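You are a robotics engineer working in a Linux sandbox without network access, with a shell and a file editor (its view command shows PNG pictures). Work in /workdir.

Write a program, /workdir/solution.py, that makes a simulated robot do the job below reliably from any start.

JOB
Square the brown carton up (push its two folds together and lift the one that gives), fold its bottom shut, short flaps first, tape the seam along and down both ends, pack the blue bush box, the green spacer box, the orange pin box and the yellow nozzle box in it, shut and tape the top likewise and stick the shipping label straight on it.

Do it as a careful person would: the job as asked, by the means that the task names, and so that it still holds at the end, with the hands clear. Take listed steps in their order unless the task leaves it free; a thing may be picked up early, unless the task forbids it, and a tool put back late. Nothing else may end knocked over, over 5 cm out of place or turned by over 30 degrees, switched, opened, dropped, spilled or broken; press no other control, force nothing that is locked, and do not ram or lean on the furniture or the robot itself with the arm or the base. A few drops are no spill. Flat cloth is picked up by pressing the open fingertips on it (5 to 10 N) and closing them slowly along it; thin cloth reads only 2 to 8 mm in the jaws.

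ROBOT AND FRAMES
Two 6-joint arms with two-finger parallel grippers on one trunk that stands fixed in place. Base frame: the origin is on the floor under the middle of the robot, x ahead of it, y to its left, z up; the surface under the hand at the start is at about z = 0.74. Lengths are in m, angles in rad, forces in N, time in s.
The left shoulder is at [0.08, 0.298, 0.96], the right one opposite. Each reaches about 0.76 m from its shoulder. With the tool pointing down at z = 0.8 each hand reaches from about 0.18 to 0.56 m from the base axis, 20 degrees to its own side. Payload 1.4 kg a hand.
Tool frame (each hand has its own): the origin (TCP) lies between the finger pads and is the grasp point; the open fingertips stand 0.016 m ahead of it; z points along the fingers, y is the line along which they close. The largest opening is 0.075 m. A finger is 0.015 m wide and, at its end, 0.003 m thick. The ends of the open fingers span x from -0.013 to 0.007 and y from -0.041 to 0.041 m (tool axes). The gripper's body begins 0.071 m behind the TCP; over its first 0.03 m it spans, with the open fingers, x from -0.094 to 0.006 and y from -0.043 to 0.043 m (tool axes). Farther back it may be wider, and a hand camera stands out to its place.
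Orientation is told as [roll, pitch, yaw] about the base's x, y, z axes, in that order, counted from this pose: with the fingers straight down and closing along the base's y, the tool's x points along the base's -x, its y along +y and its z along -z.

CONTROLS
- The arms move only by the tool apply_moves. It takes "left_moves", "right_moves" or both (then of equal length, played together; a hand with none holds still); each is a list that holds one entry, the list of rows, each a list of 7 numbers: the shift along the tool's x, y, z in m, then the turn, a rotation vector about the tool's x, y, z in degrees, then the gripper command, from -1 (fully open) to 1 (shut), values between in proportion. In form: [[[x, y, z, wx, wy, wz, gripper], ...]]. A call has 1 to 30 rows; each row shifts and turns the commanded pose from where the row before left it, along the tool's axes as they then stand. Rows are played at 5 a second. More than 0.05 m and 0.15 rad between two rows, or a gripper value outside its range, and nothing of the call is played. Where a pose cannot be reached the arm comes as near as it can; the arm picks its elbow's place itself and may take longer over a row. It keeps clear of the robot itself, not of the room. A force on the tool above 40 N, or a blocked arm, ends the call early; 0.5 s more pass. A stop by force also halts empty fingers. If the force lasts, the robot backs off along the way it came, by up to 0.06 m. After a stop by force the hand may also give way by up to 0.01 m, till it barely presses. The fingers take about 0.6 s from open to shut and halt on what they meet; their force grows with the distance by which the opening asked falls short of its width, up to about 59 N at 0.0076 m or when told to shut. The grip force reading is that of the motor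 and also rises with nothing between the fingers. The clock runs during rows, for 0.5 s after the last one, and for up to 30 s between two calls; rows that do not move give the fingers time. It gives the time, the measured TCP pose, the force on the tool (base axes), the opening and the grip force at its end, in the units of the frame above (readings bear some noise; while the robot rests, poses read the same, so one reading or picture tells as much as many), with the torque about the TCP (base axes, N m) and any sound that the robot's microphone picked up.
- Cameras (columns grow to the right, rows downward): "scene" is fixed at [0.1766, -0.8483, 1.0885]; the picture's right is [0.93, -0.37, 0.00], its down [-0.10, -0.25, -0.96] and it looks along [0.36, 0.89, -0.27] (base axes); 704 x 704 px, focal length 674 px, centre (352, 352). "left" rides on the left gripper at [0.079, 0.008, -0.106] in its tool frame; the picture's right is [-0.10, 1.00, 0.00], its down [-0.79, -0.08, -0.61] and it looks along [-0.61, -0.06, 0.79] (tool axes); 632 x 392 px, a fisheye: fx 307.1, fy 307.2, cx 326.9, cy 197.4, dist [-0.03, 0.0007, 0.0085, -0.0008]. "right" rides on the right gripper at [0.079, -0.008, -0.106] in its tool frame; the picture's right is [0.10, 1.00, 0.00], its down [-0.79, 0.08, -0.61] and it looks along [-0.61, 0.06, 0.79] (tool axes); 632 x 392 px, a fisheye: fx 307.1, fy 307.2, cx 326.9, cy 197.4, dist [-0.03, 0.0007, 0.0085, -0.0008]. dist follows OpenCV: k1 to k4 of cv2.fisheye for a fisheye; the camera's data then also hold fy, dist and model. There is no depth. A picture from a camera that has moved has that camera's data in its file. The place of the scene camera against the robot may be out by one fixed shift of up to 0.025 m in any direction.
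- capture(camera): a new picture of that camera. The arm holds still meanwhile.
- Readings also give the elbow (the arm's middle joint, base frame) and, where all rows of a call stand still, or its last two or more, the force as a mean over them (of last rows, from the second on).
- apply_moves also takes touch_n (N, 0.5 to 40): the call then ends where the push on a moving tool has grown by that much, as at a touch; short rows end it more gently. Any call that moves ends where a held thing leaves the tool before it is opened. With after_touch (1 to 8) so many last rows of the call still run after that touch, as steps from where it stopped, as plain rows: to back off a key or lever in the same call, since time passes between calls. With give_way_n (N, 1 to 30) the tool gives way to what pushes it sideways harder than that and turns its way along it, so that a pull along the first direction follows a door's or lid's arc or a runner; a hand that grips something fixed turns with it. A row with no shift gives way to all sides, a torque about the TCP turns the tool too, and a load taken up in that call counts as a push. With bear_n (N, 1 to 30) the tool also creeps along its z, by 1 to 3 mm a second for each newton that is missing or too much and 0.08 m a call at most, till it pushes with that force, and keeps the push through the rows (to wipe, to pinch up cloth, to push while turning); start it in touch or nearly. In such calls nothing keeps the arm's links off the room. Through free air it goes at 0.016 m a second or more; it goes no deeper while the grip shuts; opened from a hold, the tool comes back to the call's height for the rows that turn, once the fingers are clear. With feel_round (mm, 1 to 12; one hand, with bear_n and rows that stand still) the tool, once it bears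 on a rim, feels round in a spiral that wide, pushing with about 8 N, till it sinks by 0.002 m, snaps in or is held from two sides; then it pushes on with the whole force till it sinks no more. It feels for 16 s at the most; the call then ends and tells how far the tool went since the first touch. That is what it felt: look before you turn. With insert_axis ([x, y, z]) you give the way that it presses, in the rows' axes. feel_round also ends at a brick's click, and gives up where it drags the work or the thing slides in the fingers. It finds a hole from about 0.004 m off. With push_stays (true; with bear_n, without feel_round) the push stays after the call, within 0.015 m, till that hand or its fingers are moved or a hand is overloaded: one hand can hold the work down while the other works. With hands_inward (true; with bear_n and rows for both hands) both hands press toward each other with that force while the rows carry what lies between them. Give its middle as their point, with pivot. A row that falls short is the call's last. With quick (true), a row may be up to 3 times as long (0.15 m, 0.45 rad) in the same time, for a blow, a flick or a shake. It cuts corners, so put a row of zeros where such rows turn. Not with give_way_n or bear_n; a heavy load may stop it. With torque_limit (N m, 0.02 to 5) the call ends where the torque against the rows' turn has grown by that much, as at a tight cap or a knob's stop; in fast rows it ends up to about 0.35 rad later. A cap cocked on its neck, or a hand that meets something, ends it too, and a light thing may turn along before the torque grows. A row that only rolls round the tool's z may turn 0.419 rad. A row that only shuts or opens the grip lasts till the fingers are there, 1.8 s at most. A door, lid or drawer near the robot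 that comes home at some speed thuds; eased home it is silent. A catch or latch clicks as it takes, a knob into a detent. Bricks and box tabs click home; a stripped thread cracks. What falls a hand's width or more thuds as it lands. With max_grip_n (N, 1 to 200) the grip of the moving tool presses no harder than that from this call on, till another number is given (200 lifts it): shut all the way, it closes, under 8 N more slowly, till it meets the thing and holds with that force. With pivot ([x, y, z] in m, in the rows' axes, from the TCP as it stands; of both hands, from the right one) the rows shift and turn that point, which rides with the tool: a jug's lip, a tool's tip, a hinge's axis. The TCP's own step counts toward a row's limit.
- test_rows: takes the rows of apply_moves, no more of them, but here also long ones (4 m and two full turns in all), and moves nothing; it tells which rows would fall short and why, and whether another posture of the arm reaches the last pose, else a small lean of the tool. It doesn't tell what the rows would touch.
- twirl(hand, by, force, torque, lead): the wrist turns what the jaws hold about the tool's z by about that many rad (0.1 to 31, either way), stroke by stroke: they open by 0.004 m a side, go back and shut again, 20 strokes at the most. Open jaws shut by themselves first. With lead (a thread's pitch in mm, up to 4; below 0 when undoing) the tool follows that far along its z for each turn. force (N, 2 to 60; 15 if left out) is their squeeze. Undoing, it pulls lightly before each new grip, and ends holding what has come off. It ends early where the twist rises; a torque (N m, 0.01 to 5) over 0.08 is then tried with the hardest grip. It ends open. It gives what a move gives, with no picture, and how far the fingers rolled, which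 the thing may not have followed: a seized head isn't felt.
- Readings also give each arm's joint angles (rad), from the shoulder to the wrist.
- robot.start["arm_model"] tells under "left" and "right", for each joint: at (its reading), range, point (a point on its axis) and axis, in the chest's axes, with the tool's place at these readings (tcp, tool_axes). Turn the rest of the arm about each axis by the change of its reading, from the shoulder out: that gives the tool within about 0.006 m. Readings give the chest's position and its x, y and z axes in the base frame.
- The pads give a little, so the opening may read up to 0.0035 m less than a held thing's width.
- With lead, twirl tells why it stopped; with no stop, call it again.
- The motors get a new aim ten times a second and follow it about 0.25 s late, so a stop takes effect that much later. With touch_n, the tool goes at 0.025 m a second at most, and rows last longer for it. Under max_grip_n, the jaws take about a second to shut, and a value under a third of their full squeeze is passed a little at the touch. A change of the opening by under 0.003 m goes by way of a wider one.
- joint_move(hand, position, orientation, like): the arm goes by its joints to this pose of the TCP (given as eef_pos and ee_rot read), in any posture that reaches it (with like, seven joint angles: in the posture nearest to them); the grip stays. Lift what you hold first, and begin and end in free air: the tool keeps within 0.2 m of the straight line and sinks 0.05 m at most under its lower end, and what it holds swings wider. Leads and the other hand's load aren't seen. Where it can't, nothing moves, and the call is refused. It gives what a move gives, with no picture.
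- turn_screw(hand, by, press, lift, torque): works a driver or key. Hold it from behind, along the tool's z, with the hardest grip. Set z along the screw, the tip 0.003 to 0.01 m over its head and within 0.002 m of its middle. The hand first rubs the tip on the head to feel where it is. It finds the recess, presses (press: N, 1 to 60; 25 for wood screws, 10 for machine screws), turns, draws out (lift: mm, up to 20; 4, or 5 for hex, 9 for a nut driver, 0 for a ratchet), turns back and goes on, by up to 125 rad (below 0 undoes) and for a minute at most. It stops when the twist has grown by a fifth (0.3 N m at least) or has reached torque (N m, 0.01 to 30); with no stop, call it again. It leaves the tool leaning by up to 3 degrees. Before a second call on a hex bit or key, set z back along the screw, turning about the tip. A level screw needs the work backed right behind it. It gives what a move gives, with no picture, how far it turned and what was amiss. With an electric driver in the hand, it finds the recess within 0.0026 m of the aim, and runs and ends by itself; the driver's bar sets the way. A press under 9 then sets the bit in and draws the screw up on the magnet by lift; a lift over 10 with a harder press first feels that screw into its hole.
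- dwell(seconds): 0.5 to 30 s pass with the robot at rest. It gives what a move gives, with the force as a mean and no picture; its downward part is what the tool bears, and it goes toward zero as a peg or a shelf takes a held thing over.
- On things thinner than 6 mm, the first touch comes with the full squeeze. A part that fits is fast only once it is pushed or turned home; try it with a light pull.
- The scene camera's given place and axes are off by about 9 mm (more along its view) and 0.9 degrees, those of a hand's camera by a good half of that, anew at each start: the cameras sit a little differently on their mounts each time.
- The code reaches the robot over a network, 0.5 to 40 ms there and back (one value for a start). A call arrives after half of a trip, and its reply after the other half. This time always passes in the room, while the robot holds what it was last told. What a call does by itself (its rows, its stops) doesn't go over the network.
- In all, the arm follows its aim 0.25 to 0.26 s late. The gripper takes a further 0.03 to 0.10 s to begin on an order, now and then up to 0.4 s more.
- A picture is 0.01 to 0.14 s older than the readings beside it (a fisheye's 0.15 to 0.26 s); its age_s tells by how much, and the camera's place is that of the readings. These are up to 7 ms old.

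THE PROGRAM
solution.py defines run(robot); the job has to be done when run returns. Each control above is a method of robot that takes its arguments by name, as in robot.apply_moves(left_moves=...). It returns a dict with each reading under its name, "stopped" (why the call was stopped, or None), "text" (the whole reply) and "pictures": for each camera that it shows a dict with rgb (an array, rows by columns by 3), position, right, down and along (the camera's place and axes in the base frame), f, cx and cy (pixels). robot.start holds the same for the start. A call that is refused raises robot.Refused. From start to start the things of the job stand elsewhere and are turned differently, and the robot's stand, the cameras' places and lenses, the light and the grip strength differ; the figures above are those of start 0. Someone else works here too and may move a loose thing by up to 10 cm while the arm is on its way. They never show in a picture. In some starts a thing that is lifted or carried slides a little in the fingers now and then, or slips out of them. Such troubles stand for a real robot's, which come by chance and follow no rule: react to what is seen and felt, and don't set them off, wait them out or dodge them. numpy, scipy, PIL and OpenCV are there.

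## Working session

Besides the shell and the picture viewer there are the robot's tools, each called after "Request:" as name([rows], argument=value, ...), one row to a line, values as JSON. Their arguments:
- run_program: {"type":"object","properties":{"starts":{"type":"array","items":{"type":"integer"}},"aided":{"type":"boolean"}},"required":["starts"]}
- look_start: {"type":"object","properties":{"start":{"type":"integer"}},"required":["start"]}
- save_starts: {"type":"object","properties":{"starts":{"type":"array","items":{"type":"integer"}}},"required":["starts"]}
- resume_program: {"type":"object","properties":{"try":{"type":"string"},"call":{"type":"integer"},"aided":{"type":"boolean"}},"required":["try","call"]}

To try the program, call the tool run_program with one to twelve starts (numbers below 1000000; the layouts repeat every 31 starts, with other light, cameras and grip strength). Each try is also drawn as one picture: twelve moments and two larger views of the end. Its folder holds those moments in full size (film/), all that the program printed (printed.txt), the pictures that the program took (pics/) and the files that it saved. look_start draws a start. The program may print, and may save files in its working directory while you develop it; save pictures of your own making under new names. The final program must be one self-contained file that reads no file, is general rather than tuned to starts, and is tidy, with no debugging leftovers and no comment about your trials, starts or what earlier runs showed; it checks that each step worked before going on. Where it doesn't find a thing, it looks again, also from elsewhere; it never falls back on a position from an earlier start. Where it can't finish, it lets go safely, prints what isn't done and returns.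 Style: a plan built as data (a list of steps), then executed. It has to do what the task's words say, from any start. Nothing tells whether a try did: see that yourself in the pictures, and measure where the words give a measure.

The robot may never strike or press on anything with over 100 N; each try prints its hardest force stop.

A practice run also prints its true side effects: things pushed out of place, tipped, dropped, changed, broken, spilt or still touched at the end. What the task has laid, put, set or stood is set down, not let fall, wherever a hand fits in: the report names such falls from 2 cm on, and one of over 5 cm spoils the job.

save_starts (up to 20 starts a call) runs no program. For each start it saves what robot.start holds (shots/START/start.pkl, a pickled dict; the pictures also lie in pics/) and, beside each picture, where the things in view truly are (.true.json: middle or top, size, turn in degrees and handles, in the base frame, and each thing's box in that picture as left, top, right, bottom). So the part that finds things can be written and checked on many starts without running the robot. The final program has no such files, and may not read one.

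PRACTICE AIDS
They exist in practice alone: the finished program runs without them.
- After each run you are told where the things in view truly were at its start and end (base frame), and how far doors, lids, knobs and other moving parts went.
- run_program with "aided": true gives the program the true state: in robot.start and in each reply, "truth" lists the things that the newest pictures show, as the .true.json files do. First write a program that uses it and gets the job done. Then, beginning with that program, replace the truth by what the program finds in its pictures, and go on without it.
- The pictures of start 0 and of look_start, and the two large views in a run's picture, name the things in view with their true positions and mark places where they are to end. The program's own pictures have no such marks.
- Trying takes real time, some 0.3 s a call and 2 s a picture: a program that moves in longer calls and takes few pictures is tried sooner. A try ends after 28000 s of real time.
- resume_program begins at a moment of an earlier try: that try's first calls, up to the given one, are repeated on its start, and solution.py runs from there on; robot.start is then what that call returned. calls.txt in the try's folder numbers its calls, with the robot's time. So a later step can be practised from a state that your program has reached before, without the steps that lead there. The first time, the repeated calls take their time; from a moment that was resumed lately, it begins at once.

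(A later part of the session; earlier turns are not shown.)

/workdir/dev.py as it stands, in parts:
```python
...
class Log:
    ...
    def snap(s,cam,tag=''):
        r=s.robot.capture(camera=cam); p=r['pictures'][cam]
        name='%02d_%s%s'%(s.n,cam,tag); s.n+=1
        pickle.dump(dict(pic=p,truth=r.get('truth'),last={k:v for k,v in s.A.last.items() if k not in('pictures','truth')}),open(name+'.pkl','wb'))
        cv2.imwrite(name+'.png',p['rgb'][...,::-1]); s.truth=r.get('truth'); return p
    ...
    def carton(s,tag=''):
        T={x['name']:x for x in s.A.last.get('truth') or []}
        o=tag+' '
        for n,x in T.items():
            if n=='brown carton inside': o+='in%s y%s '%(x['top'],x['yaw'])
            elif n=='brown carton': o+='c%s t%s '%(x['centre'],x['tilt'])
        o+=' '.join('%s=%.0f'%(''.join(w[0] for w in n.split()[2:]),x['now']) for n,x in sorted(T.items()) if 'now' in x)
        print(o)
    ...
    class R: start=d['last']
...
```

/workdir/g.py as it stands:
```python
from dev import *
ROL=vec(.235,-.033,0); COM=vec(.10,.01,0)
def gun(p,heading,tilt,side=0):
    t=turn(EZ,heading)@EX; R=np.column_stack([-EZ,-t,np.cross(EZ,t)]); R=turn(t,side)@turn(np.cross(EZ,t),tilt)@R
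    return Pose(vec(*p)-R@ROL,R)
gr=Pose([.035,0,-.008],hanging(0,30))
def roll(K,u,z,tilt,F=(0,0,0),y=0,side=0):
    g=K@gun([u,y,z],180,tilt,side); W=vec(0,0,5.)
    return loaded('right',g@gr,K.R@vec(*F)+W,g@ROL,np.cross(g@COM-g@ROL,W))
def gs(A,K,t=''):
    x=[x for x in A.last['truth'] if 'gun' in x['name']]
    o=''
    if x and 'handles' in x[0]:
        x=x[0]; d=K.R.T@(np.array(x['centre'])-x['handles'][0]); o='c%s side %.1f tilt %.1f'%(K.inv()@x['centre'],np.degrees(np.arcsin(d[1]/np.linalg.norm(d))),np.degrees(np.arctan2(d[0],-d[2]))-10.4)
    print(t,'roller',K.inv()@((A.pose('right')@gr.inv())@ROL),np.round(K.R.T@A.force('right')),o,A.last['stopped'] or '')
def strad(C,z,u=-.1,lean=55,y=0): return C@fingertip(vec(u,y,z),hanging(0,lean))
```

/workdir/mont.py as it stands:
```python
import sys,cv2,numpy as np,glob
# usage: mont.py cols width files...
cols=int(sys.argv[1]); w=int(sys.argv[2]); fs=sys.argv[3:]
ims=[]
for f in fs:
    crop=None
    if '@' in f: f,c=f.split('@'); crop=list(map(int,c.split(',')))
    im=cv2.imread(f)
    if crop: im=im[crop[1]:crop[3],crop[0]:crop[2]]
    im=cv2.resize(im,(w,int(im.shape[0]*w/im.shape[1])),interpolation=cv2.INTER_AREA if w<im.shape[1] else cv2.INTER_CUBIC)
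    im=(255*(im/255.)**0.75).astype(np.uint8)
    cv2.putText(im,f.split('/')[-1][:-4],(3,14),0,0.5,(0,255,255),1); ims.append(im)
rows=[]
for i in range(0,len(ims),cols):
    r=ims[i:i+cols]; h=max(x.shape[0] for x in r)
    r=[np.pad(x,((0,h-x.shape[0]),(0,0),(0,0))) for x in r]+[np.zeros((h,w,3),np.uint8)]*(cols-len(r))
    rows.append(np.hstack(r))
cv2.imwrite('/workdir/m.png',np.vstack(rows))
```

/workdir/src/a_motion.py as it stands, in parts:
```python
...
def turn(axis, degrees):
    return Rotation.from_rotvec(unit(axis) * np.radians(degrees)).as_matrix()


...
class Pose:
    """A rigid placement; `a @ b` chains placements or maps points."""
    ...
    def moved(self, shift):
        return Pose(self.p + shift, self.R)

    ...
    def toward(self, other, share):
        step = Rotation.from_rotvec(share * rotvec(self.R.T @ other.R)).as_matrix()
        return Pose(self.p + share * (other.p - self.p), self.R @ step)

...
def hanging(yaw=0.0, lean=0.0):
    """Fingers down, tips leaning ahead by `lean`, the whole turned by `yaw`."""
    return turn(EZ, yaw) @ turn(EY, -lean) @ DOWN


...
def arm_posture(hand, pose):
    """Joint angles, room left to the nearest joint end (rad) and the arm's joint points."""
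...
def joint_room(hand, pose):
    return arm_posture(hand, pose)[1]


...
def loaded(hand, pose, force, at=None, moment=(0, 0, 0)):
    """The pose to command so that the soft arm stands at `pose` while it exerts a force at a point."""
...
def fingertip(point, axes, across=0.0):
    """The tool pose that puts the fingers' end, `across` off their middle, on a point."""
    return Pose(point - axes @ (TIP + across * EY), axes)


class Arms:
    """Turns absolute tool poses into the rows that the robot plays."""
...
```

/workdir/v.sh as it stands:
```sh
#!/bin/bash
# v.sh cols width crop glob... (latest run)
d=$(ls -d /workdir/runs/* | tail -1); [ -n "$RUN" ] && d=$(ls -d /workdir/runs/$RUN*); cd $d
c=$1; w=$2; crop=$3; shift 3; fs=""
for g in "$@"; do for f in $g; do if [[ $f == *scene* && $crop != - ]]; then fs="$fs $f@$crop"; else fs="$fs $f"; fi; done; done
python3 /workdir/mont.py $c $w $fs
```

View /workdir/m1.png

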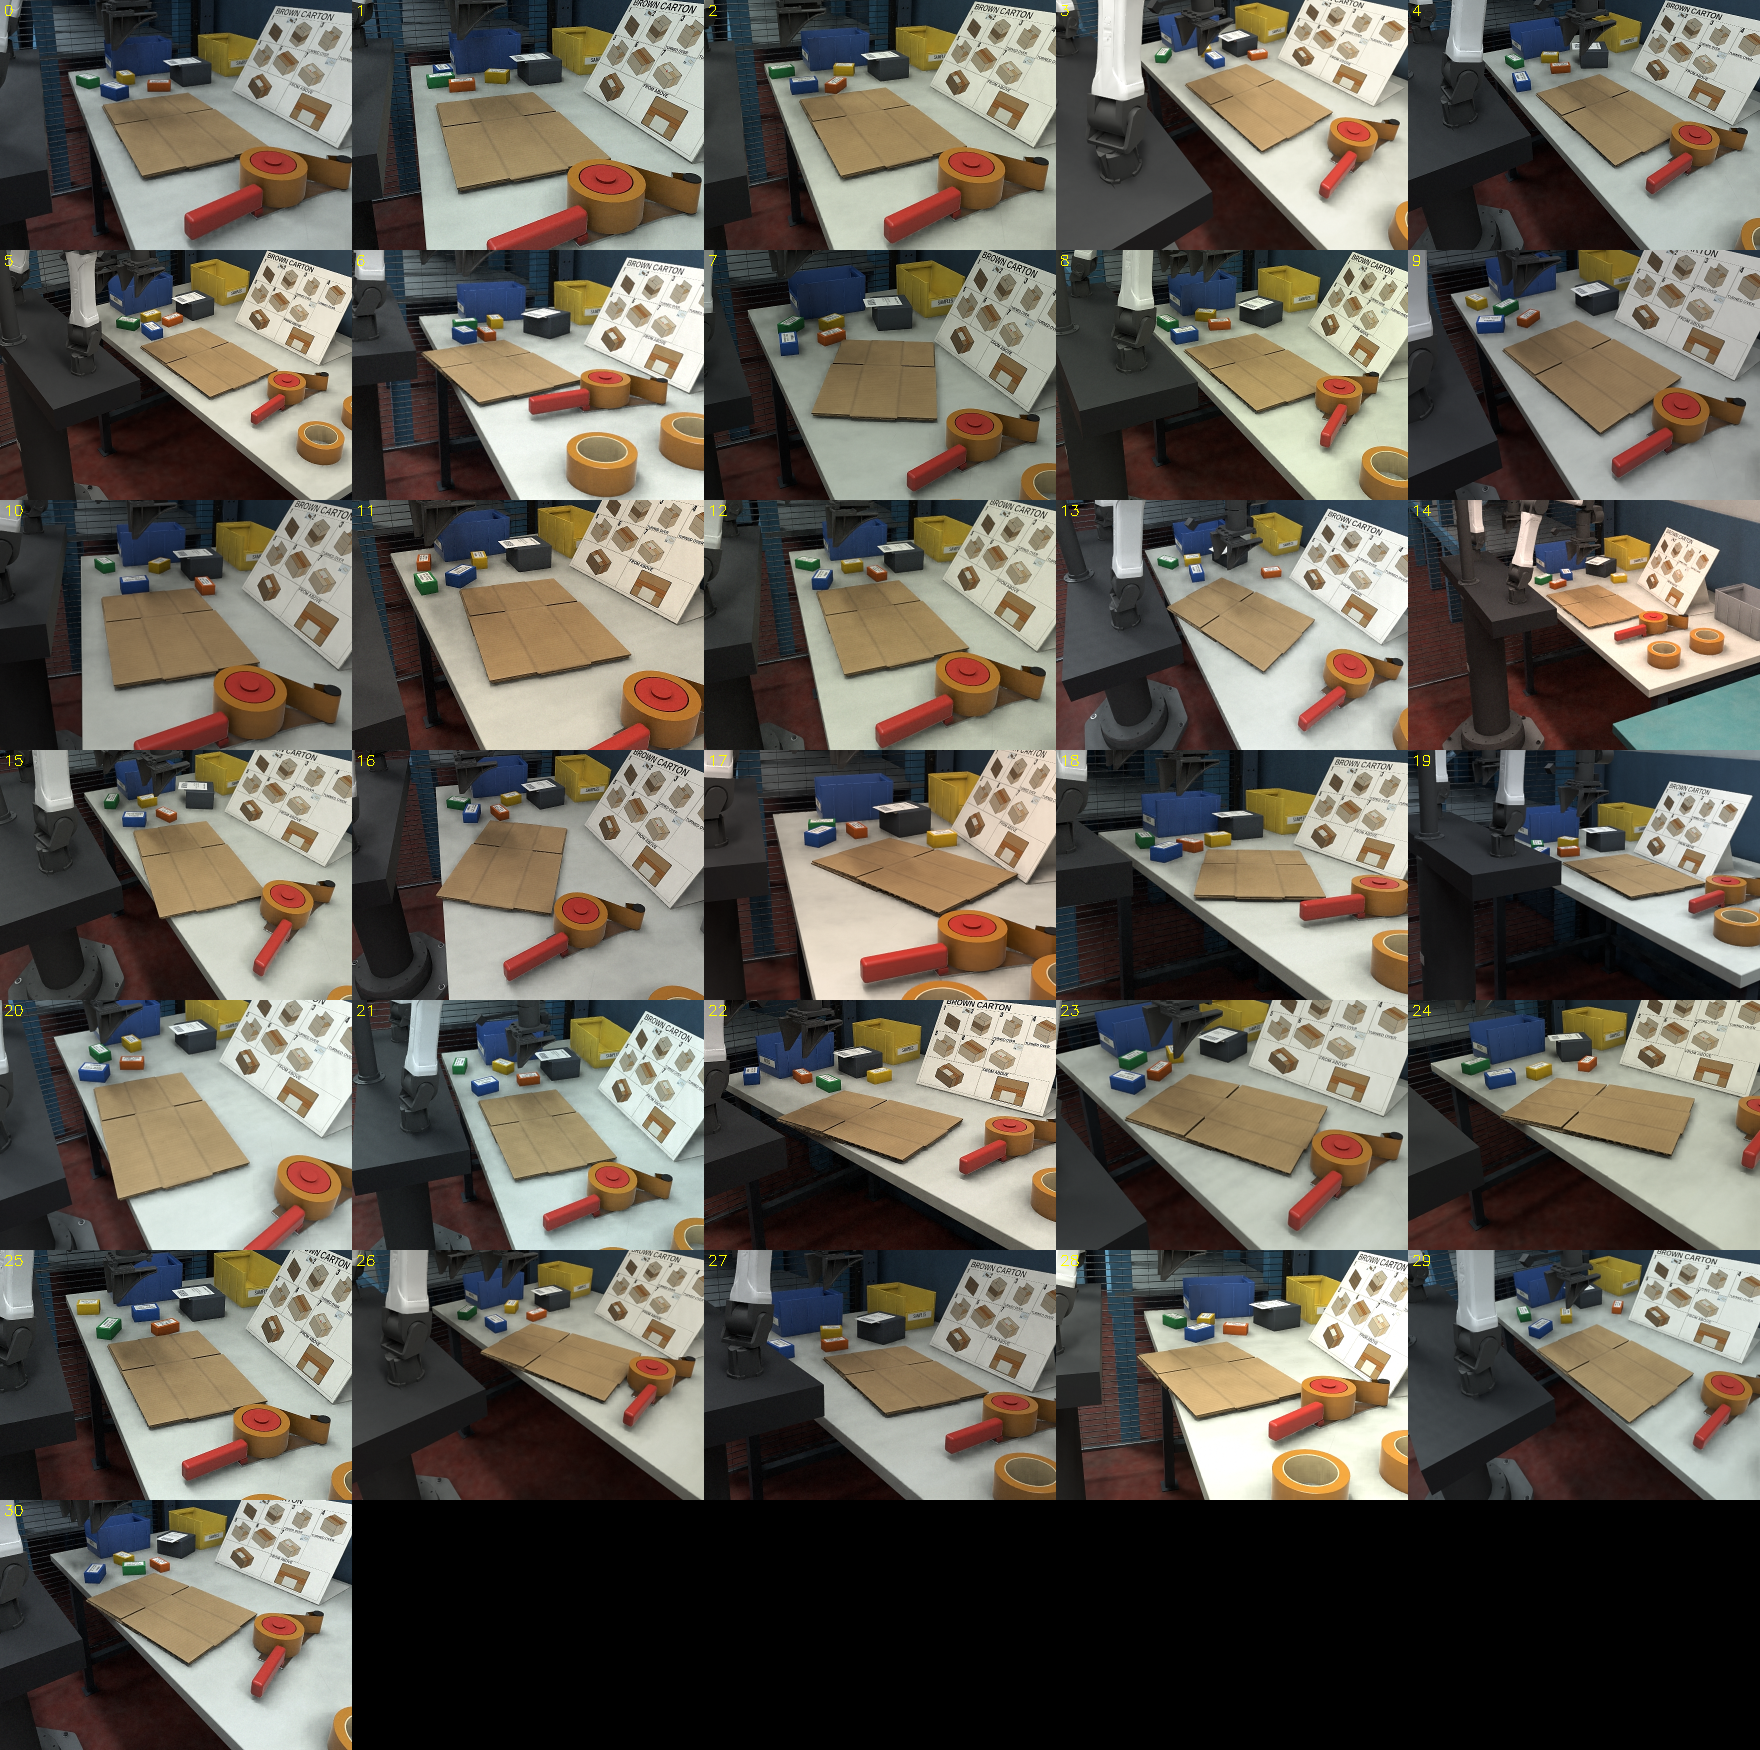

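```bash
cd /workdir && cat > t4.py <<'E'
from g import *
K=Pose([.403,-.133,.923],turn(EZ,-8))
for u,z in ((-.08,.02),(-.14,.03),(-.14,-.02),(-.14,-.07)):
    for t in (10,30,50,60):
        print(u,z,t,[float(round(joint_room('right',K@gun([u,0,z],h,t)@gr),2)) for h in (180,185,190,195)],arm_posture('right',K@gun([u,0,z],187,t)@gr)[0])
E
python3 t4.py
```

```text
-0.08 0.02 10 [0.07, 0.23, 0.29, 0.14] [ 0.081 -0.158  1.813  1.152  0.548  1.757]
-0.08 0.02 30 [0.02, 0.19, 0.39, 0.46] [ 0.13  -0.592  2.209  0.812  0.609  1.794]
-0.08 0.02 50 [0.03, 0.17, 0.37, 0.41] [ 0.239 -1.055  2.581  0.544  0.737  1.816]
-0.08 0.02 60 [0.07, 0.19, 0.28, 0.36] [ 0.346 -1.314  2.753  0.469  0.856  1.808]
-0.14 0.03 10 [-0.05, 0.12, 0.29, 0.17] [ 0.149 -0.395  1.951  1.15   0.574  1.875]
-0.14 0.03 30 [-0.14, 0.02, 0.22, 0.43] [ 0.273 -0.843  2.266  0.873  0.71   1.961]
-0.14 0.03 50 [-0.22, -0.07, 0.13, 0.37] [ 0.729 -1.316  2.562  0.678  1.186  2.061]
-0.14 0.03 60 [-0.23, -0.11, -0.01, 0.09] [ 1.387 -1.511  2.697  0.649  1.859  2.111]
-0.14 -0.02 10 [-0.05, 0.12, 0.29, 0.36] [ 0.149 -0.426  2.17   0.963  0.574  1.875]
-0.14 -0.02 30 [-0.14, 0.02, 0.22, 0.46] [ 0.273 -0.912  2.486  0.723  0.71   1.961]
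-0.14 -0.02 50 [-0.22, -0.07, 0.11, 0.26] [ 0.729 -1.463  2.764  0.624  1.186  2.061]
-0.14 -0.02 60 [-0.23, -0.12, -0.22, -0.1] [ 1.387 -1.712  2.883  0.663  1.859  2.111]
-0.14 -0.07 10 [-0.05, 0.12, 0.29, 0.47] [ 0.149 -0.419  2.365  0.761  0.574  1.875]
-0.14 -0.07 30 [-0.14, 0.02, 0.22, 0.46] [ 0.273 -0.952  2.692  0.557  0.71   1.961]
-0.14 -0.07 50 [-0.22, -0.12, -0.06, 0.14] [ 0.729 -1.647  2.955  0.617  1.186  2.061]
-0.14 -0.07 60 [-0.23, -0.41, -0.54, -0.36] [ 1.387 -2.018  3.048  0.805  1.859  2.111]
```

```bash
cd /workdir && cat > solution.py <<'E'
import sys; sys.path.insert(0,'/workdir')
from g import *
def rl(K,u,z,tilt,F=(0,0,0),hd=188):
    g=K@gun([u,-.004,z],hd,tilt); W=vec(0,0,5.)
    return loaded('right',g@gr,K.R@vec(*F)+W,g@ROL,np.cross(g@COM-g@ROL,W))
def run(robot):
    A=Arms(robot); L=Log(robot,A); A.gap['right']=0
    K=Pose([.403,-.133,.923],turn(EZ,-8)); A.aim['right']=roll(K,-.02,.018,10,(0,0,-6)); A.aim['left']=loaded('left',strad(Pose([.403,-.134,.923],K.R),.003),vec(0,0,-14))
    hold=lambda z:K@fingertip(vec(0,.06,z),hanging(-60,50))
    A.go('left',strad(K,.003),strad(K,.05)); L.carton()
    A.go('left',strad(K,.05,y=.1),hold(.05).moved([0,.04,0]),hold(.003),loaded('left',hold(.003),vec(0,0,-12)),gap=0,speed=.12); L.carton()
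    A.go('right',rl(K,-.07,.018,25,(-3,0,-6),184),rl(K,-.118,.018,40,(-3,0,-6)),speed=.05); gs(A,K); L.snap('scene')
    A.go('right',rl(K,-.125,.022,42,(-3,0,0)),rl(K,-.155,.02,42,(-3,0,0)),speed=.05); gs(A,K)
    A.go('right',rl(K,-.15,-.015,44),rl(K,-.135,-.015,44,(4,0,0)),speed=.05); gs(A,K); L.snap('scene')
    A.go('right',rl(K,-.135,-.065,44,(4,0,-3)),speed=.05); gs(A,K); L.snap('scene');L.carton()
    for t in (30,15,0):
        A.go('right',rl(K,-.135-(44-t)*.0003,-.07,t,(4,0,-3)),speed=.05); gs(A,K,str(t)); L.snap('scene')
    A.go('right',rl(K,-.19,-.07,0),speed=.05); gs(A,K); L.snap('scene');L.carton()
E
```

```text
(no output)
```

Request:
resume_program(try="035_start0", call=117, aided=true)

```text
start 0: the program ran to its end; ended at 206 s after 17 calls; force stops 0; side effects: pk gun is still touched; picture: runs/036_start0/film.png
truly, at the start (base frame, m): brown carton middle [0.45, -0.045, 0.742], turned -90.0 degrees; blue bush box middle [0.367, 0.144, 0.759], turned -154.0 degrees; brown carton inside top [0.405, -0.045, 0.828], turned -90.0 degrees; green spacer box middle [0.307, 0.296, 0.757], turned -155.0 degrees; orange pin box middle [0.516, 0.154, 0.755], turned 67.0 degrees; yellow nozzle box middle [0.435, 0.281, 0.758], turned -174.0 degrees; shipping label middle [0.62, 0.205, 0.815], turned -90.0 degrees; brown carton front bottom flap middle [0.356, -0.045, 0.742], turned to 0.0 degrees (shut 90.0, open 0.0); brown carton left bottom flap middle [0.36, -0.01, 0.749], turned to 0.0 degrees (shut 90.0, open 0.0); brown carton back bottom flap middle [0.356, -0.215, 0.752], turned to 0.0 degrees (shut 90.0, open 0.0); brown carton left wall middle [0.45, -0.01, 0.749], turned to 2.0 degrees (shut 90.0, open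 0.0); brown carton right bottom flap middle [0.36, -0.25, 0.745], turned to -0.0 degrees (shut 90.0, open 0.0); brown carton back wall middle [0.45, -0.215, 0.752], turned to 178.0 degrees (shut 90.0, open 0.0); notes bin middle [0.52, 0.415, 0.802], turned -90.0 degrees; brown carton right wall middle [0.45, -0.25, 0.745], turned to 2.0 degrees (shut 90.0, open 0.0); brown carton left top flap middle [0.54, -0.01, 0.749], turned to 0.0 degrees (shut 90.0, open 0.0)
truly, at the end (base frame, m): brown carton middle [0.512, -0.059, 0.876], turned 175.0 degrees; blue bush box middle [0.367, 0.144, 0.759], turned -154.0 degrees; brown carton inside top [0.504, -0.145, 0.921], turned 175.0 degrees; green spacer box middle [0.307, 0.296, 0.757], turned -155.0 degrees; orange pin box middle [0.521, 0.14, 0.755], turned 76.0 degrees; yellow nozzle box middle [0.435, 0.281, 0.758], turned -174.0 degrees; shipping label middle [0.62, 0.205, 0.815], turned -90.0 degrees; red tape gun middle [0.262, -0.108, 0.983], turned -164.0 degrees; brown carton right wall middle [0.385, -0.135, 0.876], turned to 91.4 degrees (shut 90.0, open 0.0); brown carton right bottom flap middle [0.428, -0.138, 0.917], turned to 97.9 degrees (shut 90.0, open 0.0); brown carton right top flap middle [0.385, -0.135, 0.787], turned to 0.0 degrees (shut 90.0, open 0.0); brown carton front bottom flap middle [0.508, -0.102, 0.927], turned to 90.2 degrees (shut 90.0, open 0.0); brown carton front top flap middle [0.512, -0.059, 0.783], turned to -0.1 degrees (shut 90.0, open 0.0); brown carton back bottom flap middle [0.505, -0.189, 0.927], turned to 90.2 degrees (shut 90.0, open 0.0); brown carton back wall middle [0.501, -0.232, 0.876], turned to 88.6 degrees (shut 90.0, open 0.0); brown carton back top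 flap middle [0.501, -0.231, 0.783], turned to 1.3 degrees (shut 90.0, open 0.0)
truly, parts that move: brown carton front bottom flap turns from 90 (shut) to 0 (open) degrees: 0 at the start, 0 to 90.3 on the way, 90.2 at the end; brown carton left bottom flap turns from 90 (shut) to 0 (open) degrees: 0 at the start, 0 to 90.1 on the way, 90 at the end; brown carton back bottom flap turns from 90 (shut) to 0 (open) degrees: 0 at the start, 0 to 90.3 on the way, 90.2 at the end; brown carton left wall turns from 90 (shut) to 0 (open) degrees: 2 at the start, 2 to 91.4 on the way, 91.4 at the end; brown carton right bottom flap turns from 90 (shut) to 0 (open) degrees: -0 at the start, -0 to 98.2 on the way, 97.9 at the end; brown carton back wall turns from 90 (shut) to 0 (open) degrees: 178 at the start, 88.6 to 178 on the way, 88.6 at the end; brown carton right wall turns from 90 (shut) to 0 (open) degrees: 2 at the start, 2 to 91.4 on the way, 91.4 at the end; brown carton left top flap turns from 90 (shut) to 0 (open) degrees: 0 at the start, 0 to 0 on the way, 0 at the end
 c[0.416, -0.048, 0.876] t90 in[0.403, -0.134, 0.921] y172.0 bbf=90 bw=89 fbf=90 ftf=3 lbf=90 rbf=98 rtf=0 rw=91
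 c[0.415, -0.055, 0.876] t90 in[0.402, -0.141, 0.921] y172.0 bbf=90 fbf=90 ftf=-2 lbf=90 lw=91 rbf=98 rtf=0 rw=91
   NOTE heard: snap
 roller [-0.17  -0.015 -0.02 ] [ 1. -1. -4.] c[-0.19  -0.013  0.126] side 3.8 tilt 28.0 
 roller [-0.179  0.001  0.007] [ 1. -1. -3.] c[-0.226 -0.004  0.148] side 8.4 tilt 37.5 
   NOTE heard: rip
 roller [-0.113 -0.011 -0.007] [-2.  2. -6.] c[-0.185 -0.01   0.124] side 4.4 tilt 48.4 
 roller [-0.124 -0.02  -0.071] [ 1. -2. -2.] c[-0.187 -0.015  0.063] side 2.4 tilt 45.0 
 c[0.436, -0.056, 0.876] t90 in[0.426, -0.143, 0.921] y174.0 bbf=90 bw=89 fbf=90 ftf=-0 lbf=90 rbf=98 rtf=0 rw=91
30 roller [-0.12  -0.018 -0.073] [-2.  2. -5.] c[-0.155 -0.009  0.068] side 1.9 tilt 33.0 
15 roller [-0.114 -0.013 -0.075] [-3.  1. -6.] c[-0.117 -0.001  0.069] side 1.1 tilt 20.6 
   NOTE heard: snap
0 roller [-0.115 -0.012 -0.083] [-4.  1. -6.] c[-0.083  0.003  0.056] side -0.5 tilt 7.5 
 roller [-0.193 -0.005 -0.074] [ 2. -1. -2.] c[-0.143  0.005  0.06 ] side 0.7 tilt -0.7 
 c[0.512, -0.059, 0.876] t90 in[0.504, -0.145, 0.921] y175.0 bbf=90 bw=89 fbf=90 ftf=-0 lbf=90 rbf=98 rtf=0 rw=91
```

```bash
cd /workdir && ./v.sh 4 450 0,100,400,500 '0*.png'
```

```text
(no output)
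```

View /workdir/m.png

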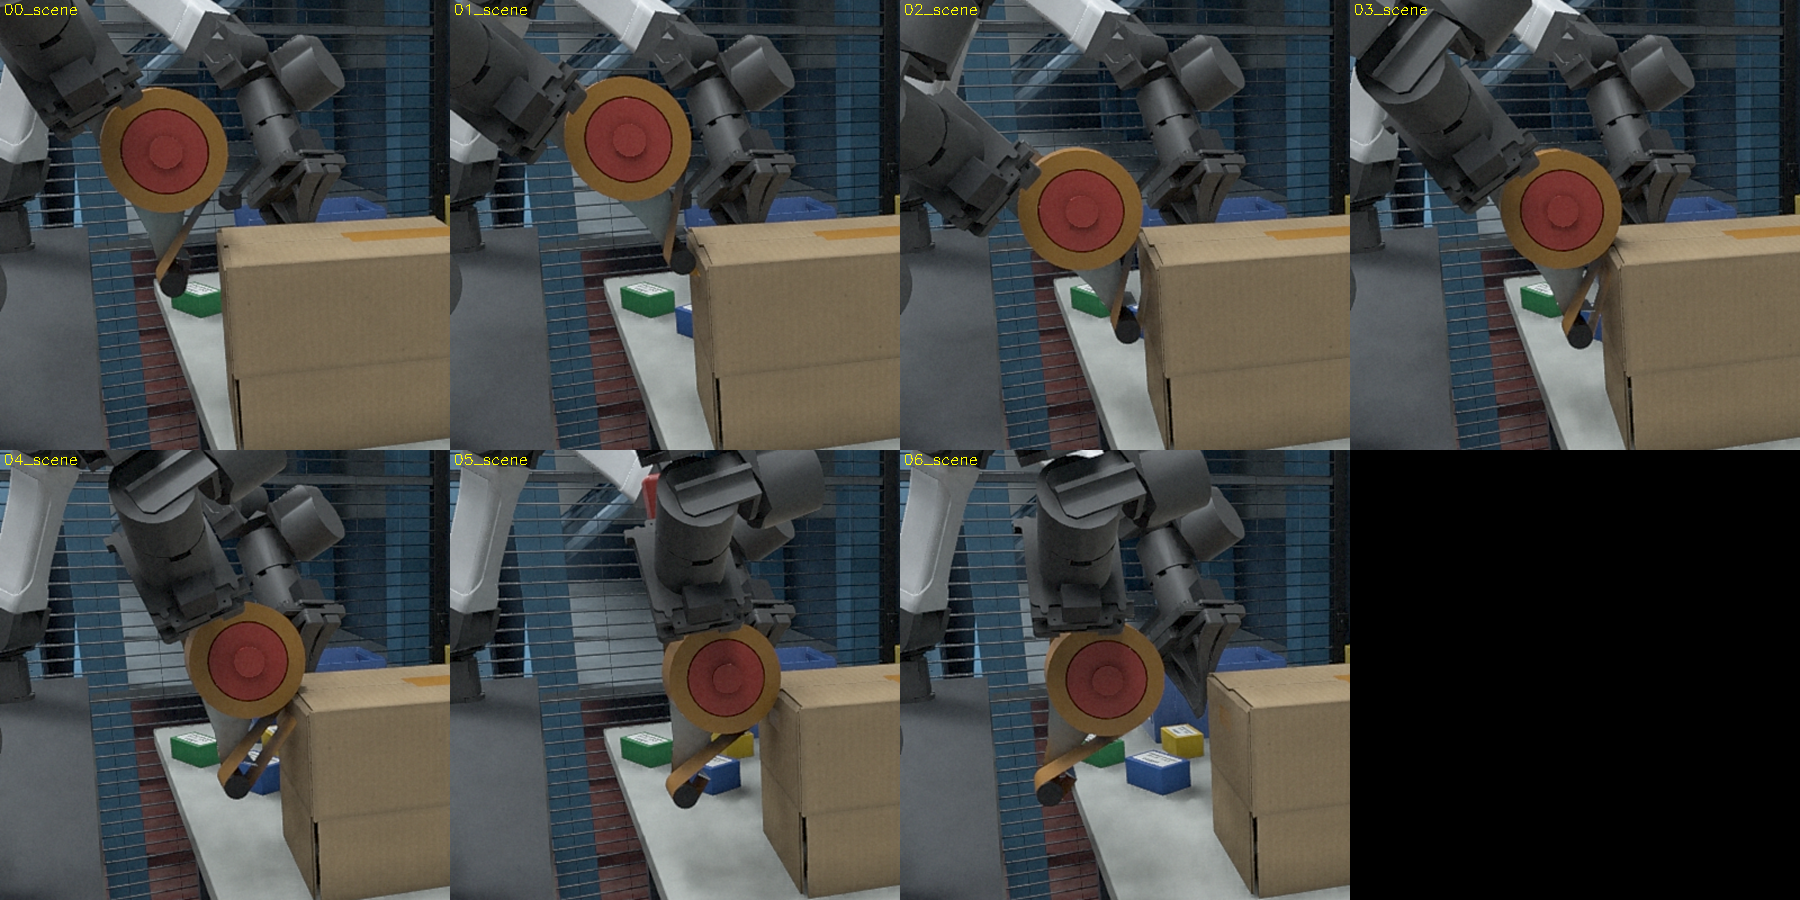

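```bash
cd /workdir && cat > solution.py <<'E'
import sys; sys.path.insert(0,'/workdir')
from g import *
def rl(K,u,z,tilt,F=(0,0,0),hd=188):
    g=K@gun([u,-.004,z],hd,tilt); W=vec(0,0,5.)
    return loaded('right',g@gr,K.R@vec(*F)+W,g@ROL,np.cross(g@COM-g@ROL,W))
def run(robot):
    A=Arms(robot); L=Log(robot,A); A.gap['right']=0
    K=Pose([.403,-.133,.923],turn(EZ,-8)); A.aim['right']=roll(K,-.02,.018,10,(0,0,-6)); A.aim['left']=loaded('left',strad(Pose([.403,-.134,.923],K.R),.003),vec(0,0,-14))
    hold=lambda z:K@fingertip(vec(0,.06,z),hanging(-60,50))
    A.go('left',strad(K,.003),strad(K,.05)); gs(A,K)
    A.go('left',strad(K,.05,y=.1),hold(.05).moved([0,.04,0]),hold(.003),loaded('left',hold(.003),vec(0,0,-12)),gap=0,speed=.12); gs(A,K); L.snap('scene')
    a=A.aim['right']; b=rl(K,-.07,.018,25,(-3,0,-6),184)
    for i in range(1,8):
        A.go('right',a.toward(b,i/7),speed=.05); gs(A,K); L.snap('scene')
E
```

```text
(no output)
```

Request:
resume_program(try="035_start0", call=117, aided=true)

```text
start 0: the program ran to its end; ended at 196 s after 17 calls; force stops 0; side effects: pk gun is still touched; picture: runs/037_start0/film.png
truly, at the start (base frame, m): brown carton middle [0.45, -0.045, 0.742], turned -90.0 degrees; blue bush box middle [0.367, 0.144, 0.759], turned -154.0 degrees; brown carton inside top [0.405, -0.045, 0.828], turned -90.0 degrees; green spacer box middle [0.307, 0.296, 0.757], turned -155.0 degrees; orange pin box middle [0.516, 0.154, 0.755], turned 67.0 degrees; yellow nozzle box middle [0.435, 0.281, 0.758], turned -174.0 degrees; shipping label middle [0.62, 0.205, 0.815], turned -90.0 degrees; brown carton front bottom flap middle [0.356, -0.045, 0.742], turned to 0.0 degrees (shut 90.0, open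 0.0); brown carton left bottom flap middle [0.36, -0.01, 0.749], turned to 0.0 degrees (shut 90.0, open 0.0); brown carton back bottom flap middle [0.356, -0.215, 0.752], turned to 0.0 degrees (shut 90.0, open 0.0); brown carton left wall middle [0.45, -0.01, 0.749], turned to 2.0 degrees (shut 90.0, open 0.0); brown carton right bottom flap middle [0.36, -0.25, 0.745], turned to -0.0 degrees (shut 90.0, open 0.0); brown carton back wall middle [0.45, -0.215, 0.752], turned to 178.0 degrees (shut 90.0, open 0.0); notes bin middle [0.52, 0.415, 0.802], turned -90.0 degrees; brown carton right wall middle [0.45, -0.25, 0.745], turned to 2.0 degrees (shut 90.0, open 0.0); brown carton left top flap middle [0.54, -0.01, 0.749], turned to 0.0 degrees (shut 90.0, open 0.0)
truly, at the end (base frame, m): brown carton middle [0.415, -0.052, 0.876], turned 172.0 degrees; blue bush box middle [0.367, 0.144, 0.759], turned -154.0 degrees; brown carton inside top [0.402, -0.138, 0.921], turned 172.0 degrees; green spacer box middle [0.307, 0.296, 0.757], turned -155.0 degrees; orange pin box middle [0.521, 0.14, 0.755], turned 76.0 degrees; yellow nozzle box middle [0.435, 0.281, 0.758], turned -174.0 degrees; shipping label middle [0.62, 0.205, 0.815], turned -90.0 degrees; brown carton front bottom flap middle [0.409, -0.095, 0.927], turned to 90.3 degrees (shut 90.0, open 0.0); red tape gun middle [0.314, -0.116, 1.09], turned 4.0 degrees; brown carton front top flap middle [0.415, -0.053, 0.783], turned to 0.6 degrees (shut 90.0, open 0.0); brown carton right bottom flap middle [0.326, -0.126, 0.917], turned to 98.2 degrees (shut 90.0, open 0.0); brown carton right wall middle [0.284, -0.121, 0.876], turned to 91.4 degrees (shut 90.0, open 0.0); brown carton back bottom flap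 middle [0.4, -0.182, 0.927], turned to 90.2 degrees (shut 90.0, open 0.0); brown carton right top flap middle [0.284, -0.12, 0.786], turned to 0.0 degrees (shut 90.0, open 0.0); brown carton left wall middle [0.525, -0.156, 0.876], turned to 91.4 degrees (shut 90.0, open 0.0); brown carton back wall middle [0.394, -0.225, 0.876], turned to 88.6 degrees (shut 90.0, open 0.0)
truly, parts that move: brown carton front bottom flap turns from 90 (shut) to 0 (open) degrees: 0 at the start, 0 to 90.3 on the way, 90.3 at the end; brown carton left bottom flap turns from 90 (shut) to 0 (open) degrees: 0 at the start, 0 to 0 on the way, 0 at the end; brown carton back bottom flap turns from 90 (shut) to 0 (open) degrees: 0 at the start, 0 to 90.3 on the way, 90.2 at the end; brown carton left wall turns from 90 (shut) to 0 (open) degrees: 2 at the start, 2 to 91.4 on the way, 91.4 at the end; brown carton right bottom flap turns from 90 (shut) to 0 (open) degrees: -0 at the start, -0 to 98.2 on the way, 98.2 at the end; brown carton back wall turns from 90 (shut) to 0 (open) degrees: 178 at the start, 88.6 to 178 on the way, 88.6 at the end; brown carton right wall turns from 90 (shut) to 0 (open) degrees: 2 at the start, 2 to 91.4 on the way, 91.4 at the end; brown carton left top flap turns from 90 (shut) to 0 (open) degrees: 0 at the start, 0 to 0 on the way, 0 at the end
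 roller [0.001 0.007 0.02 ] [ 1. -0.  5.] c[0.015 0.007 0.167] side 1.7 tilt 15.6 
 roller [-0.002  0.007  0.02 ] [ 1. -0.  4.] c[0.013 0.007 0.167] side 1.6 tilt 15.1 
 roller [-0.017  0.009  0.02 ] [2. 1. 5.] c[-0.003  0.009  0.167] side 2.8 tilt 14.9 
 roller [-0.026  0.01   0.02 ] [ 2. -1.  6.] c[-0.017  0.009  0.168] side 3.1 tilt 17.1 
 roller [-0.039  0.009  0.02 ] [2. 0. 6.] c[-0.032  0.008  0.168] side 3.3 tilt 18.4 
 roller [-0.05   0.009  0.02 ] [ 2. -0.  7.] c[-0.048  0.007  0.168] side 4.0 tilt 19.2 
 roller [-0.062  0.007  0.02 ] [-0. -0.  7.] c[-0.062  0.005  0.168] side 4.2 tilt 21.0 
 roller [-0.072  0.008  0.02 ] [2. 0. 6.] c[-0.076  0.005  0.168] side 4.9 tilt 22.1 
 roller [-0.083  0.008  0.019] [2. 0. 6.] c[-0.09   0.004  0.167] side 5.0 tilt 23.1
```

```bash
cd /workdir && ./v.sh 4 450 180,200,420,360 '0*.png'
```

```text
(no output)
```

View /workdir/m.png

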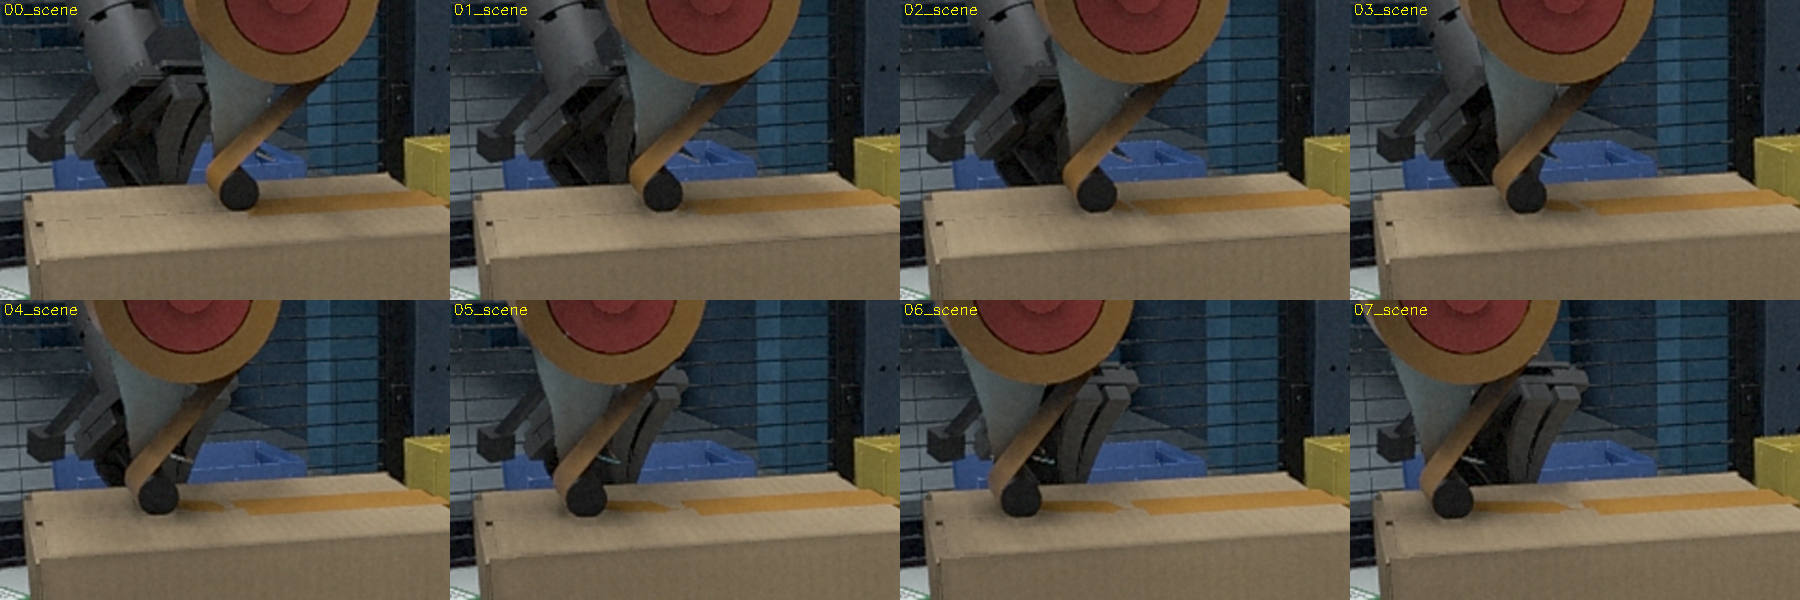

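```bash
cd /workdir && cat > solution.py <<'E'
import sys; sys.path.insert(0,'/workdir')
from g import *
def rl(K,u,z,tilt,F=(0,0,0),hd=184,side=0):
    g=K@gun([u,-.004,z],hd,tilt,side); W=vec(0,0,5.)
    return loaded('right',g@gr,K.R@vec(*F)+W,g@ROL,np.cross(g@COM-g@ROL,W))
def run(robot):
    A=Arms(robot); L=Log(robot,A); A.gap['right']=0
    K=Pose([.403,-.133,.923],turn(EZ,-8)); A.aim['right']=roll(K,-.02,.018,10,(0,0,-6)); A.aim['left']=loaded('left',strad(Pose([.403,-.134,.923],K.R),.003),vec(0,0,-14))
    hold=lambda z:K@fingertip(vec(0.03,.05,z),hanging(-60,40))
    A.go('left',strad(K,.003),strad(K,.05))
    A.go('left',strad(K,.05,y=.1),hold(.05).moved([0,.04,0]),hold(.03),hold(.003),loaded('left',hold(.003),vec(0,0,-10)),gap=0,speed=.12); gs(A,K)
    for u,F,s in ((-.02,6,0),(-.04,6,0),(-.05,14,0),(-.065,14,0),(-.065,6,-4),(-.08,6,-4),(-.08,6,4),(-.095,6,4)):
        A.go('right',rl(K,u,.018,12,(-2,0,-F),side=s),speed=.05); gs(A,K,str((u,F,s))); L.snap('scene')
E
```

```text
(no output)
```

Request:
resume_program(try="035_start0", call=117, aided=true)

```text
start 0: the program ran to its end; ended at 198 s after 18 calls; force stops 0; side effects: pk carton front bottom is still touched; pk gun is still touched; picture: runs/038_start0/film.png
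truly, at the start (base frame, m): brown carton middle [0.45, -0.045, 0.742], turned -90.0 degrees; blue bush box middle [0.367, 0.144, 0.759], turned -154.0 degrees; brown carton inside top [0.405, -0.045, 0.828], turned -90.0 degrees; green spacer box middle [0.307, 0.296, 0.757], turned -155.0 degrees; orange pin box middle [0.516, 0.154, 0.755], turned 67.0 degrees; yellow nozzle box middle [0.435, 0.281, 0.758], turned -174.0 degrees; shipping label middle [0.62, 0.205, 0.815], turned -90.0 degrees; brown carton front bottom flap middle [0.356, -0.045, 0.742], turned to 0.0 degrees (shut 90.0, open 0.0); brown carton left bottom flap middle [0.36, -0.01, 0.749], turned to 0.0 degrees (shut 90.0, open 0.0); brown carton back bottom flap middle [0.356, -0.215, 0.752], turned to 0.0 degrees (shut 90.0, open 0.0); brown carton left wall middle [0.45, -0.01, 0.749], turned to 2.0 degrees (shut 90.0, open 0.0); brown carton right bottom flap middle [0.36, -0.25, 0.745], turned to -0.0 degrees (shut 90.0, open 0.0); brown carton back wall middle [0.45, -0.215, 0.752], turned to 178.0 degrees (shut 90.0, open 0.0); notes bin middle [0.52, 0.415, 0.802], turned -90.0 degrees; brown carton right wall middle [0.45, -0.25, 0.745], turned to 2.0 degrees (shut 90.0, open 0.0); brown carton left top flap middle [0.54, -0.01, 0.749], turned to 0.0 degrees (shut 90.0, open 0.0)
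truly, at the end (base frame, m): brown carton middle [0.412, -0.071, 0.875], turned 172.0 degrees; blue bush box middle [0.367, 0.144, 0.759], turned -154.0 degrees; brown carton inside top [0.4, -0.157, 0.919], turned 172.0 degrees; green spacer box middle [0.307, 0.296, 0.757], turned -155.0 degrees; orange pin box middle [0.521, 0.14, 0.755], turned 76.0 degrees; yellow nozzle box middle [0.435, 0.281, 0.758], turned -174.0 degrees; shipping label middle [0.62, 0.205, 0.815], turned -90.0 degrees; brown carton front bottom flap middle [0.406, -0.114, 0.925], turned to 90.3 degrees (shut 90.0, open 0.0); red tape gun middle [0.328, -0.109, 1.088], turned -26.0 degrees; brown carton left bottom flap middle [0.48, -0.17, 0.921], turned to 90.0 degrees (shut 90.0, open 0.0); brown carton right bottom flap middle [0.324, -0.145, 0.915], turned to 98.2 degrees (shut 90.0, open 0.0); brown carton back bottom flap middle [0.398, -0.201, 0.925], turned to 90.2 degrees (shut 90.0, open 0.0); brown carton left wall middle [0.522, -0.175, 0.874], turned to 91.4 degrees (shut 90.0, open 0.0); brown carton front top flap middle [0.414, -0.062, 0.782], turned to -12.1 degrees (shut 90.0, open 0.0); brown carton right wall middle [0.281, -0.14, 0.874], turned to 91.4 degrees (shut 90.0, open 0.0); brown carton back wall middle [0.391, -0.243, 0.874], turned to 88.6 degrees (shut 90.0, open 0.0)
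truly, parts that move: brown carton front bottom flap turns from 90 (shut) to 0 (open) degrees: 0 at the start, 0 to 90.3 on the way, 90.3 at the end; brown carton left bottom flap turns from 90 (shut) to 0 (open) degrees: 0 at the start, 0 to 90 on the way, 90 at the end; brown carton back bottom flap turns from 90 (shut) to 0 (open) degrees: 0 at the start, 0 to 90.3 on the way, 90.2 at the end; brown carton left wall turns from 90 (shut) to 0 (open) degrees: 2 at the start, 2 to 91.4 on the way, 91.4 at the end; brown carton right bottom flap turns from 90 (shut) to 0 (open) degrees: -0 at the start, -0 to 98.2 on the way, 98.2 at the end; brown carton back wall turns from 90 (shut) to 0 (open) degrees: 178 at the start, 88.6 to 178 on the way, 88.6 at the end; brown carton right wall turns from 90 (shut) to 0 (open) degrees: 2 at the start, 2 to 91.4 on the way, 91.4 at the end; brown carton left top flap turns from 90 (shut) to 0 (open) degrees: 0 at the start, 0 to 1 on the way, 1 at the end
 roller [-0.001  0.003  0.019] [-1. -6.  7.] c[0.015 0.002 0.167] side -0.8 tilt 14.9 
(-0.02, 6, 0) roller [-0.004 -0.001  0.018] [ 2. -5.  7.] c[ 0.012 -0.001  0.166] side 0.5 tilt 15.8 
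   NOTE heard: rip
(-0.04, 6, 0) roller [-0.015 -0.003  0.018] [ 5. -5.  7.] c[-0.004 -0.003  0.166] side -0.5 tilt 17.5 
(-0.05, 14, 0) roller [-0.021 -0.007  0.016] [ 4. -4. 15.] c[-0.012 -0.003  0.166] side -0.9 tilt 18.9 
(-0.065, 14, 0) roller [-0.039 -0.005  0.015] [ 5. -3. 12.] c[-0.028 -0.001  0.166] side -0.9 tilt 18.9 
(-0.065, 6, -4) roller [-0.072  0.002  0.02 ] [-0.  2.  4.] c[-0.048 -0.008  0.165] side 4.9 tilt 12.2 
(-0.08, 6, -4) roller [-0.087  0.005  0.019] [ 2. -0.  5.] c[-0.064 -0.007  0.165] side 5.5 tilt 11.6 
(-0.08, 6, 4) roller [-0.089  0.     0.019] [-3. -8.  8.] c[-0.065  0.008  0.165] side -3.8 tilt 10.8 
(-0.095, 6, 4) roller [-0.1    0.006  0.019] [ 2. -1.  6.] c[-0.078  0.013  0.165] side -3.6 tilt 12.0
```

```bash
cd /workdir && ./v.sh 4 450 180,200,420,360 '0*.png'
```

```text
(no output)
```

View /workdir/m.png

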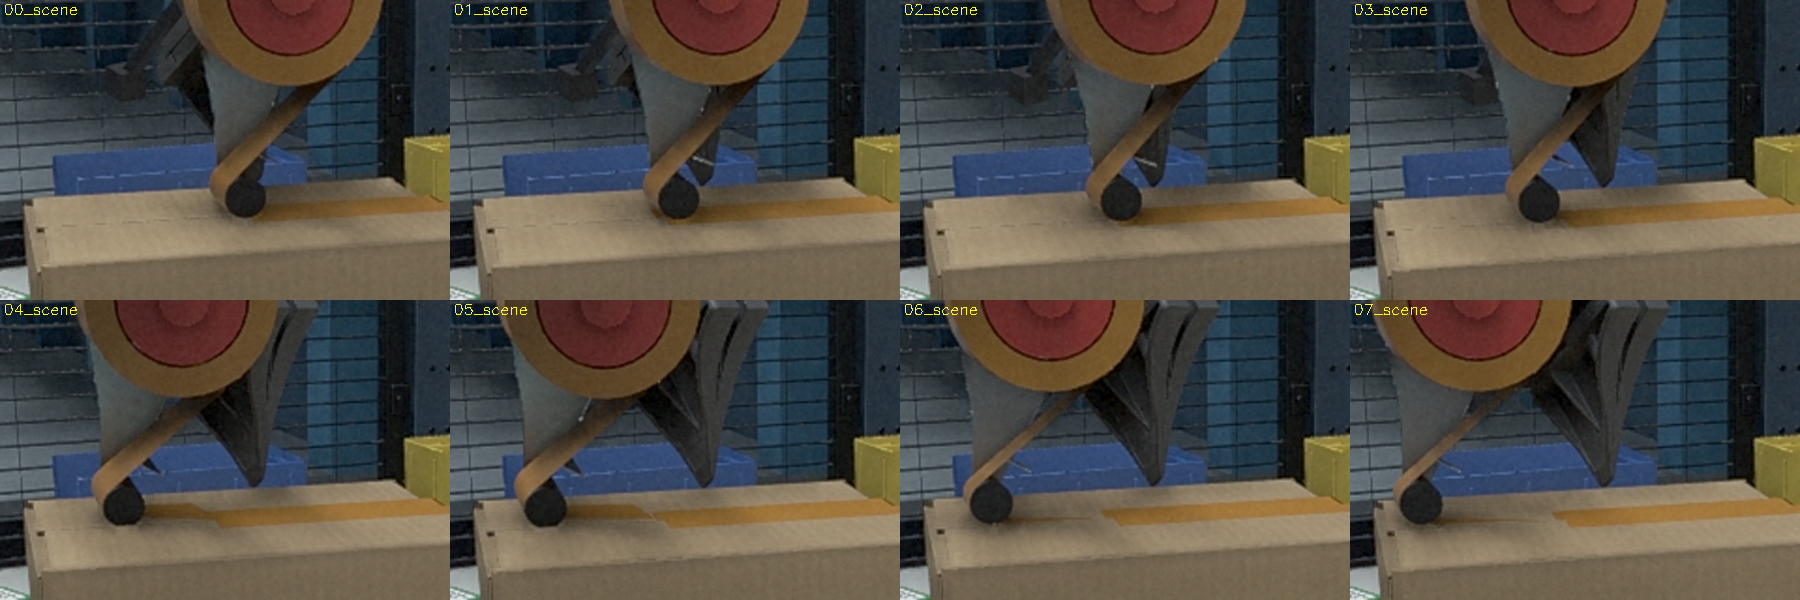

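```bash
cd /workdir && sed -i "s/o='c%s side %.1f tilt %.1f'%(K/o='T%s '%x['tilt']+'c%s side %.1f tilt %.1f'%(K/" g.py && cat > solution.py <<'E'
import sys; sys.path.insert(0,'/workdir')
from g import *
def rl(K,u,z,tilt,F=(0,0,0),hd=180,side=0,y=0):
    g=K@gun([u,y,z],hd,tilt,side); W=vec(0,0,5.)
    return loaded('right',g@gr,K.R@vec(*F)+W,g@ROL,np.cross(g@COM-g@ROL,W))
def run(robot):
    A=Arms(robot); L=Log(robot,A); A.gap['right']=0
    K=Pose([.403,-.133,.923],turn(EZ,-8)); A.aim['right']=roll(K,.18,.03,15)
    A.go('right',rl(K,.17,.05,15),rl(K,.11,.05,15),rl(K,.11,.022,15,side=4),speed=.08)
    for u,s,y in ((.11,4,0),(.085,4,0),(.085,0,0),(.06,0,0),(.06,4,0),(.035,4,0),(.035,0,0),(.01,0,0),(-.02,0,.01),(-.05,0,.01)):
        A.go('right',rl(K,u,.02,15,(-2,0,-4),side=s,y=y),speed=.04); gs(A,K,str((u,s,y))); L.snap('scene')
    A.go('right',rl(K,-.05,.06,15),speed=.04); gs(A,K); L.snap('scene')
    A.go('right',rl(K,-.05,.10,25),speed=.04); gs(A,K); L.snap('scene')
E
```

```text
(no output)
```

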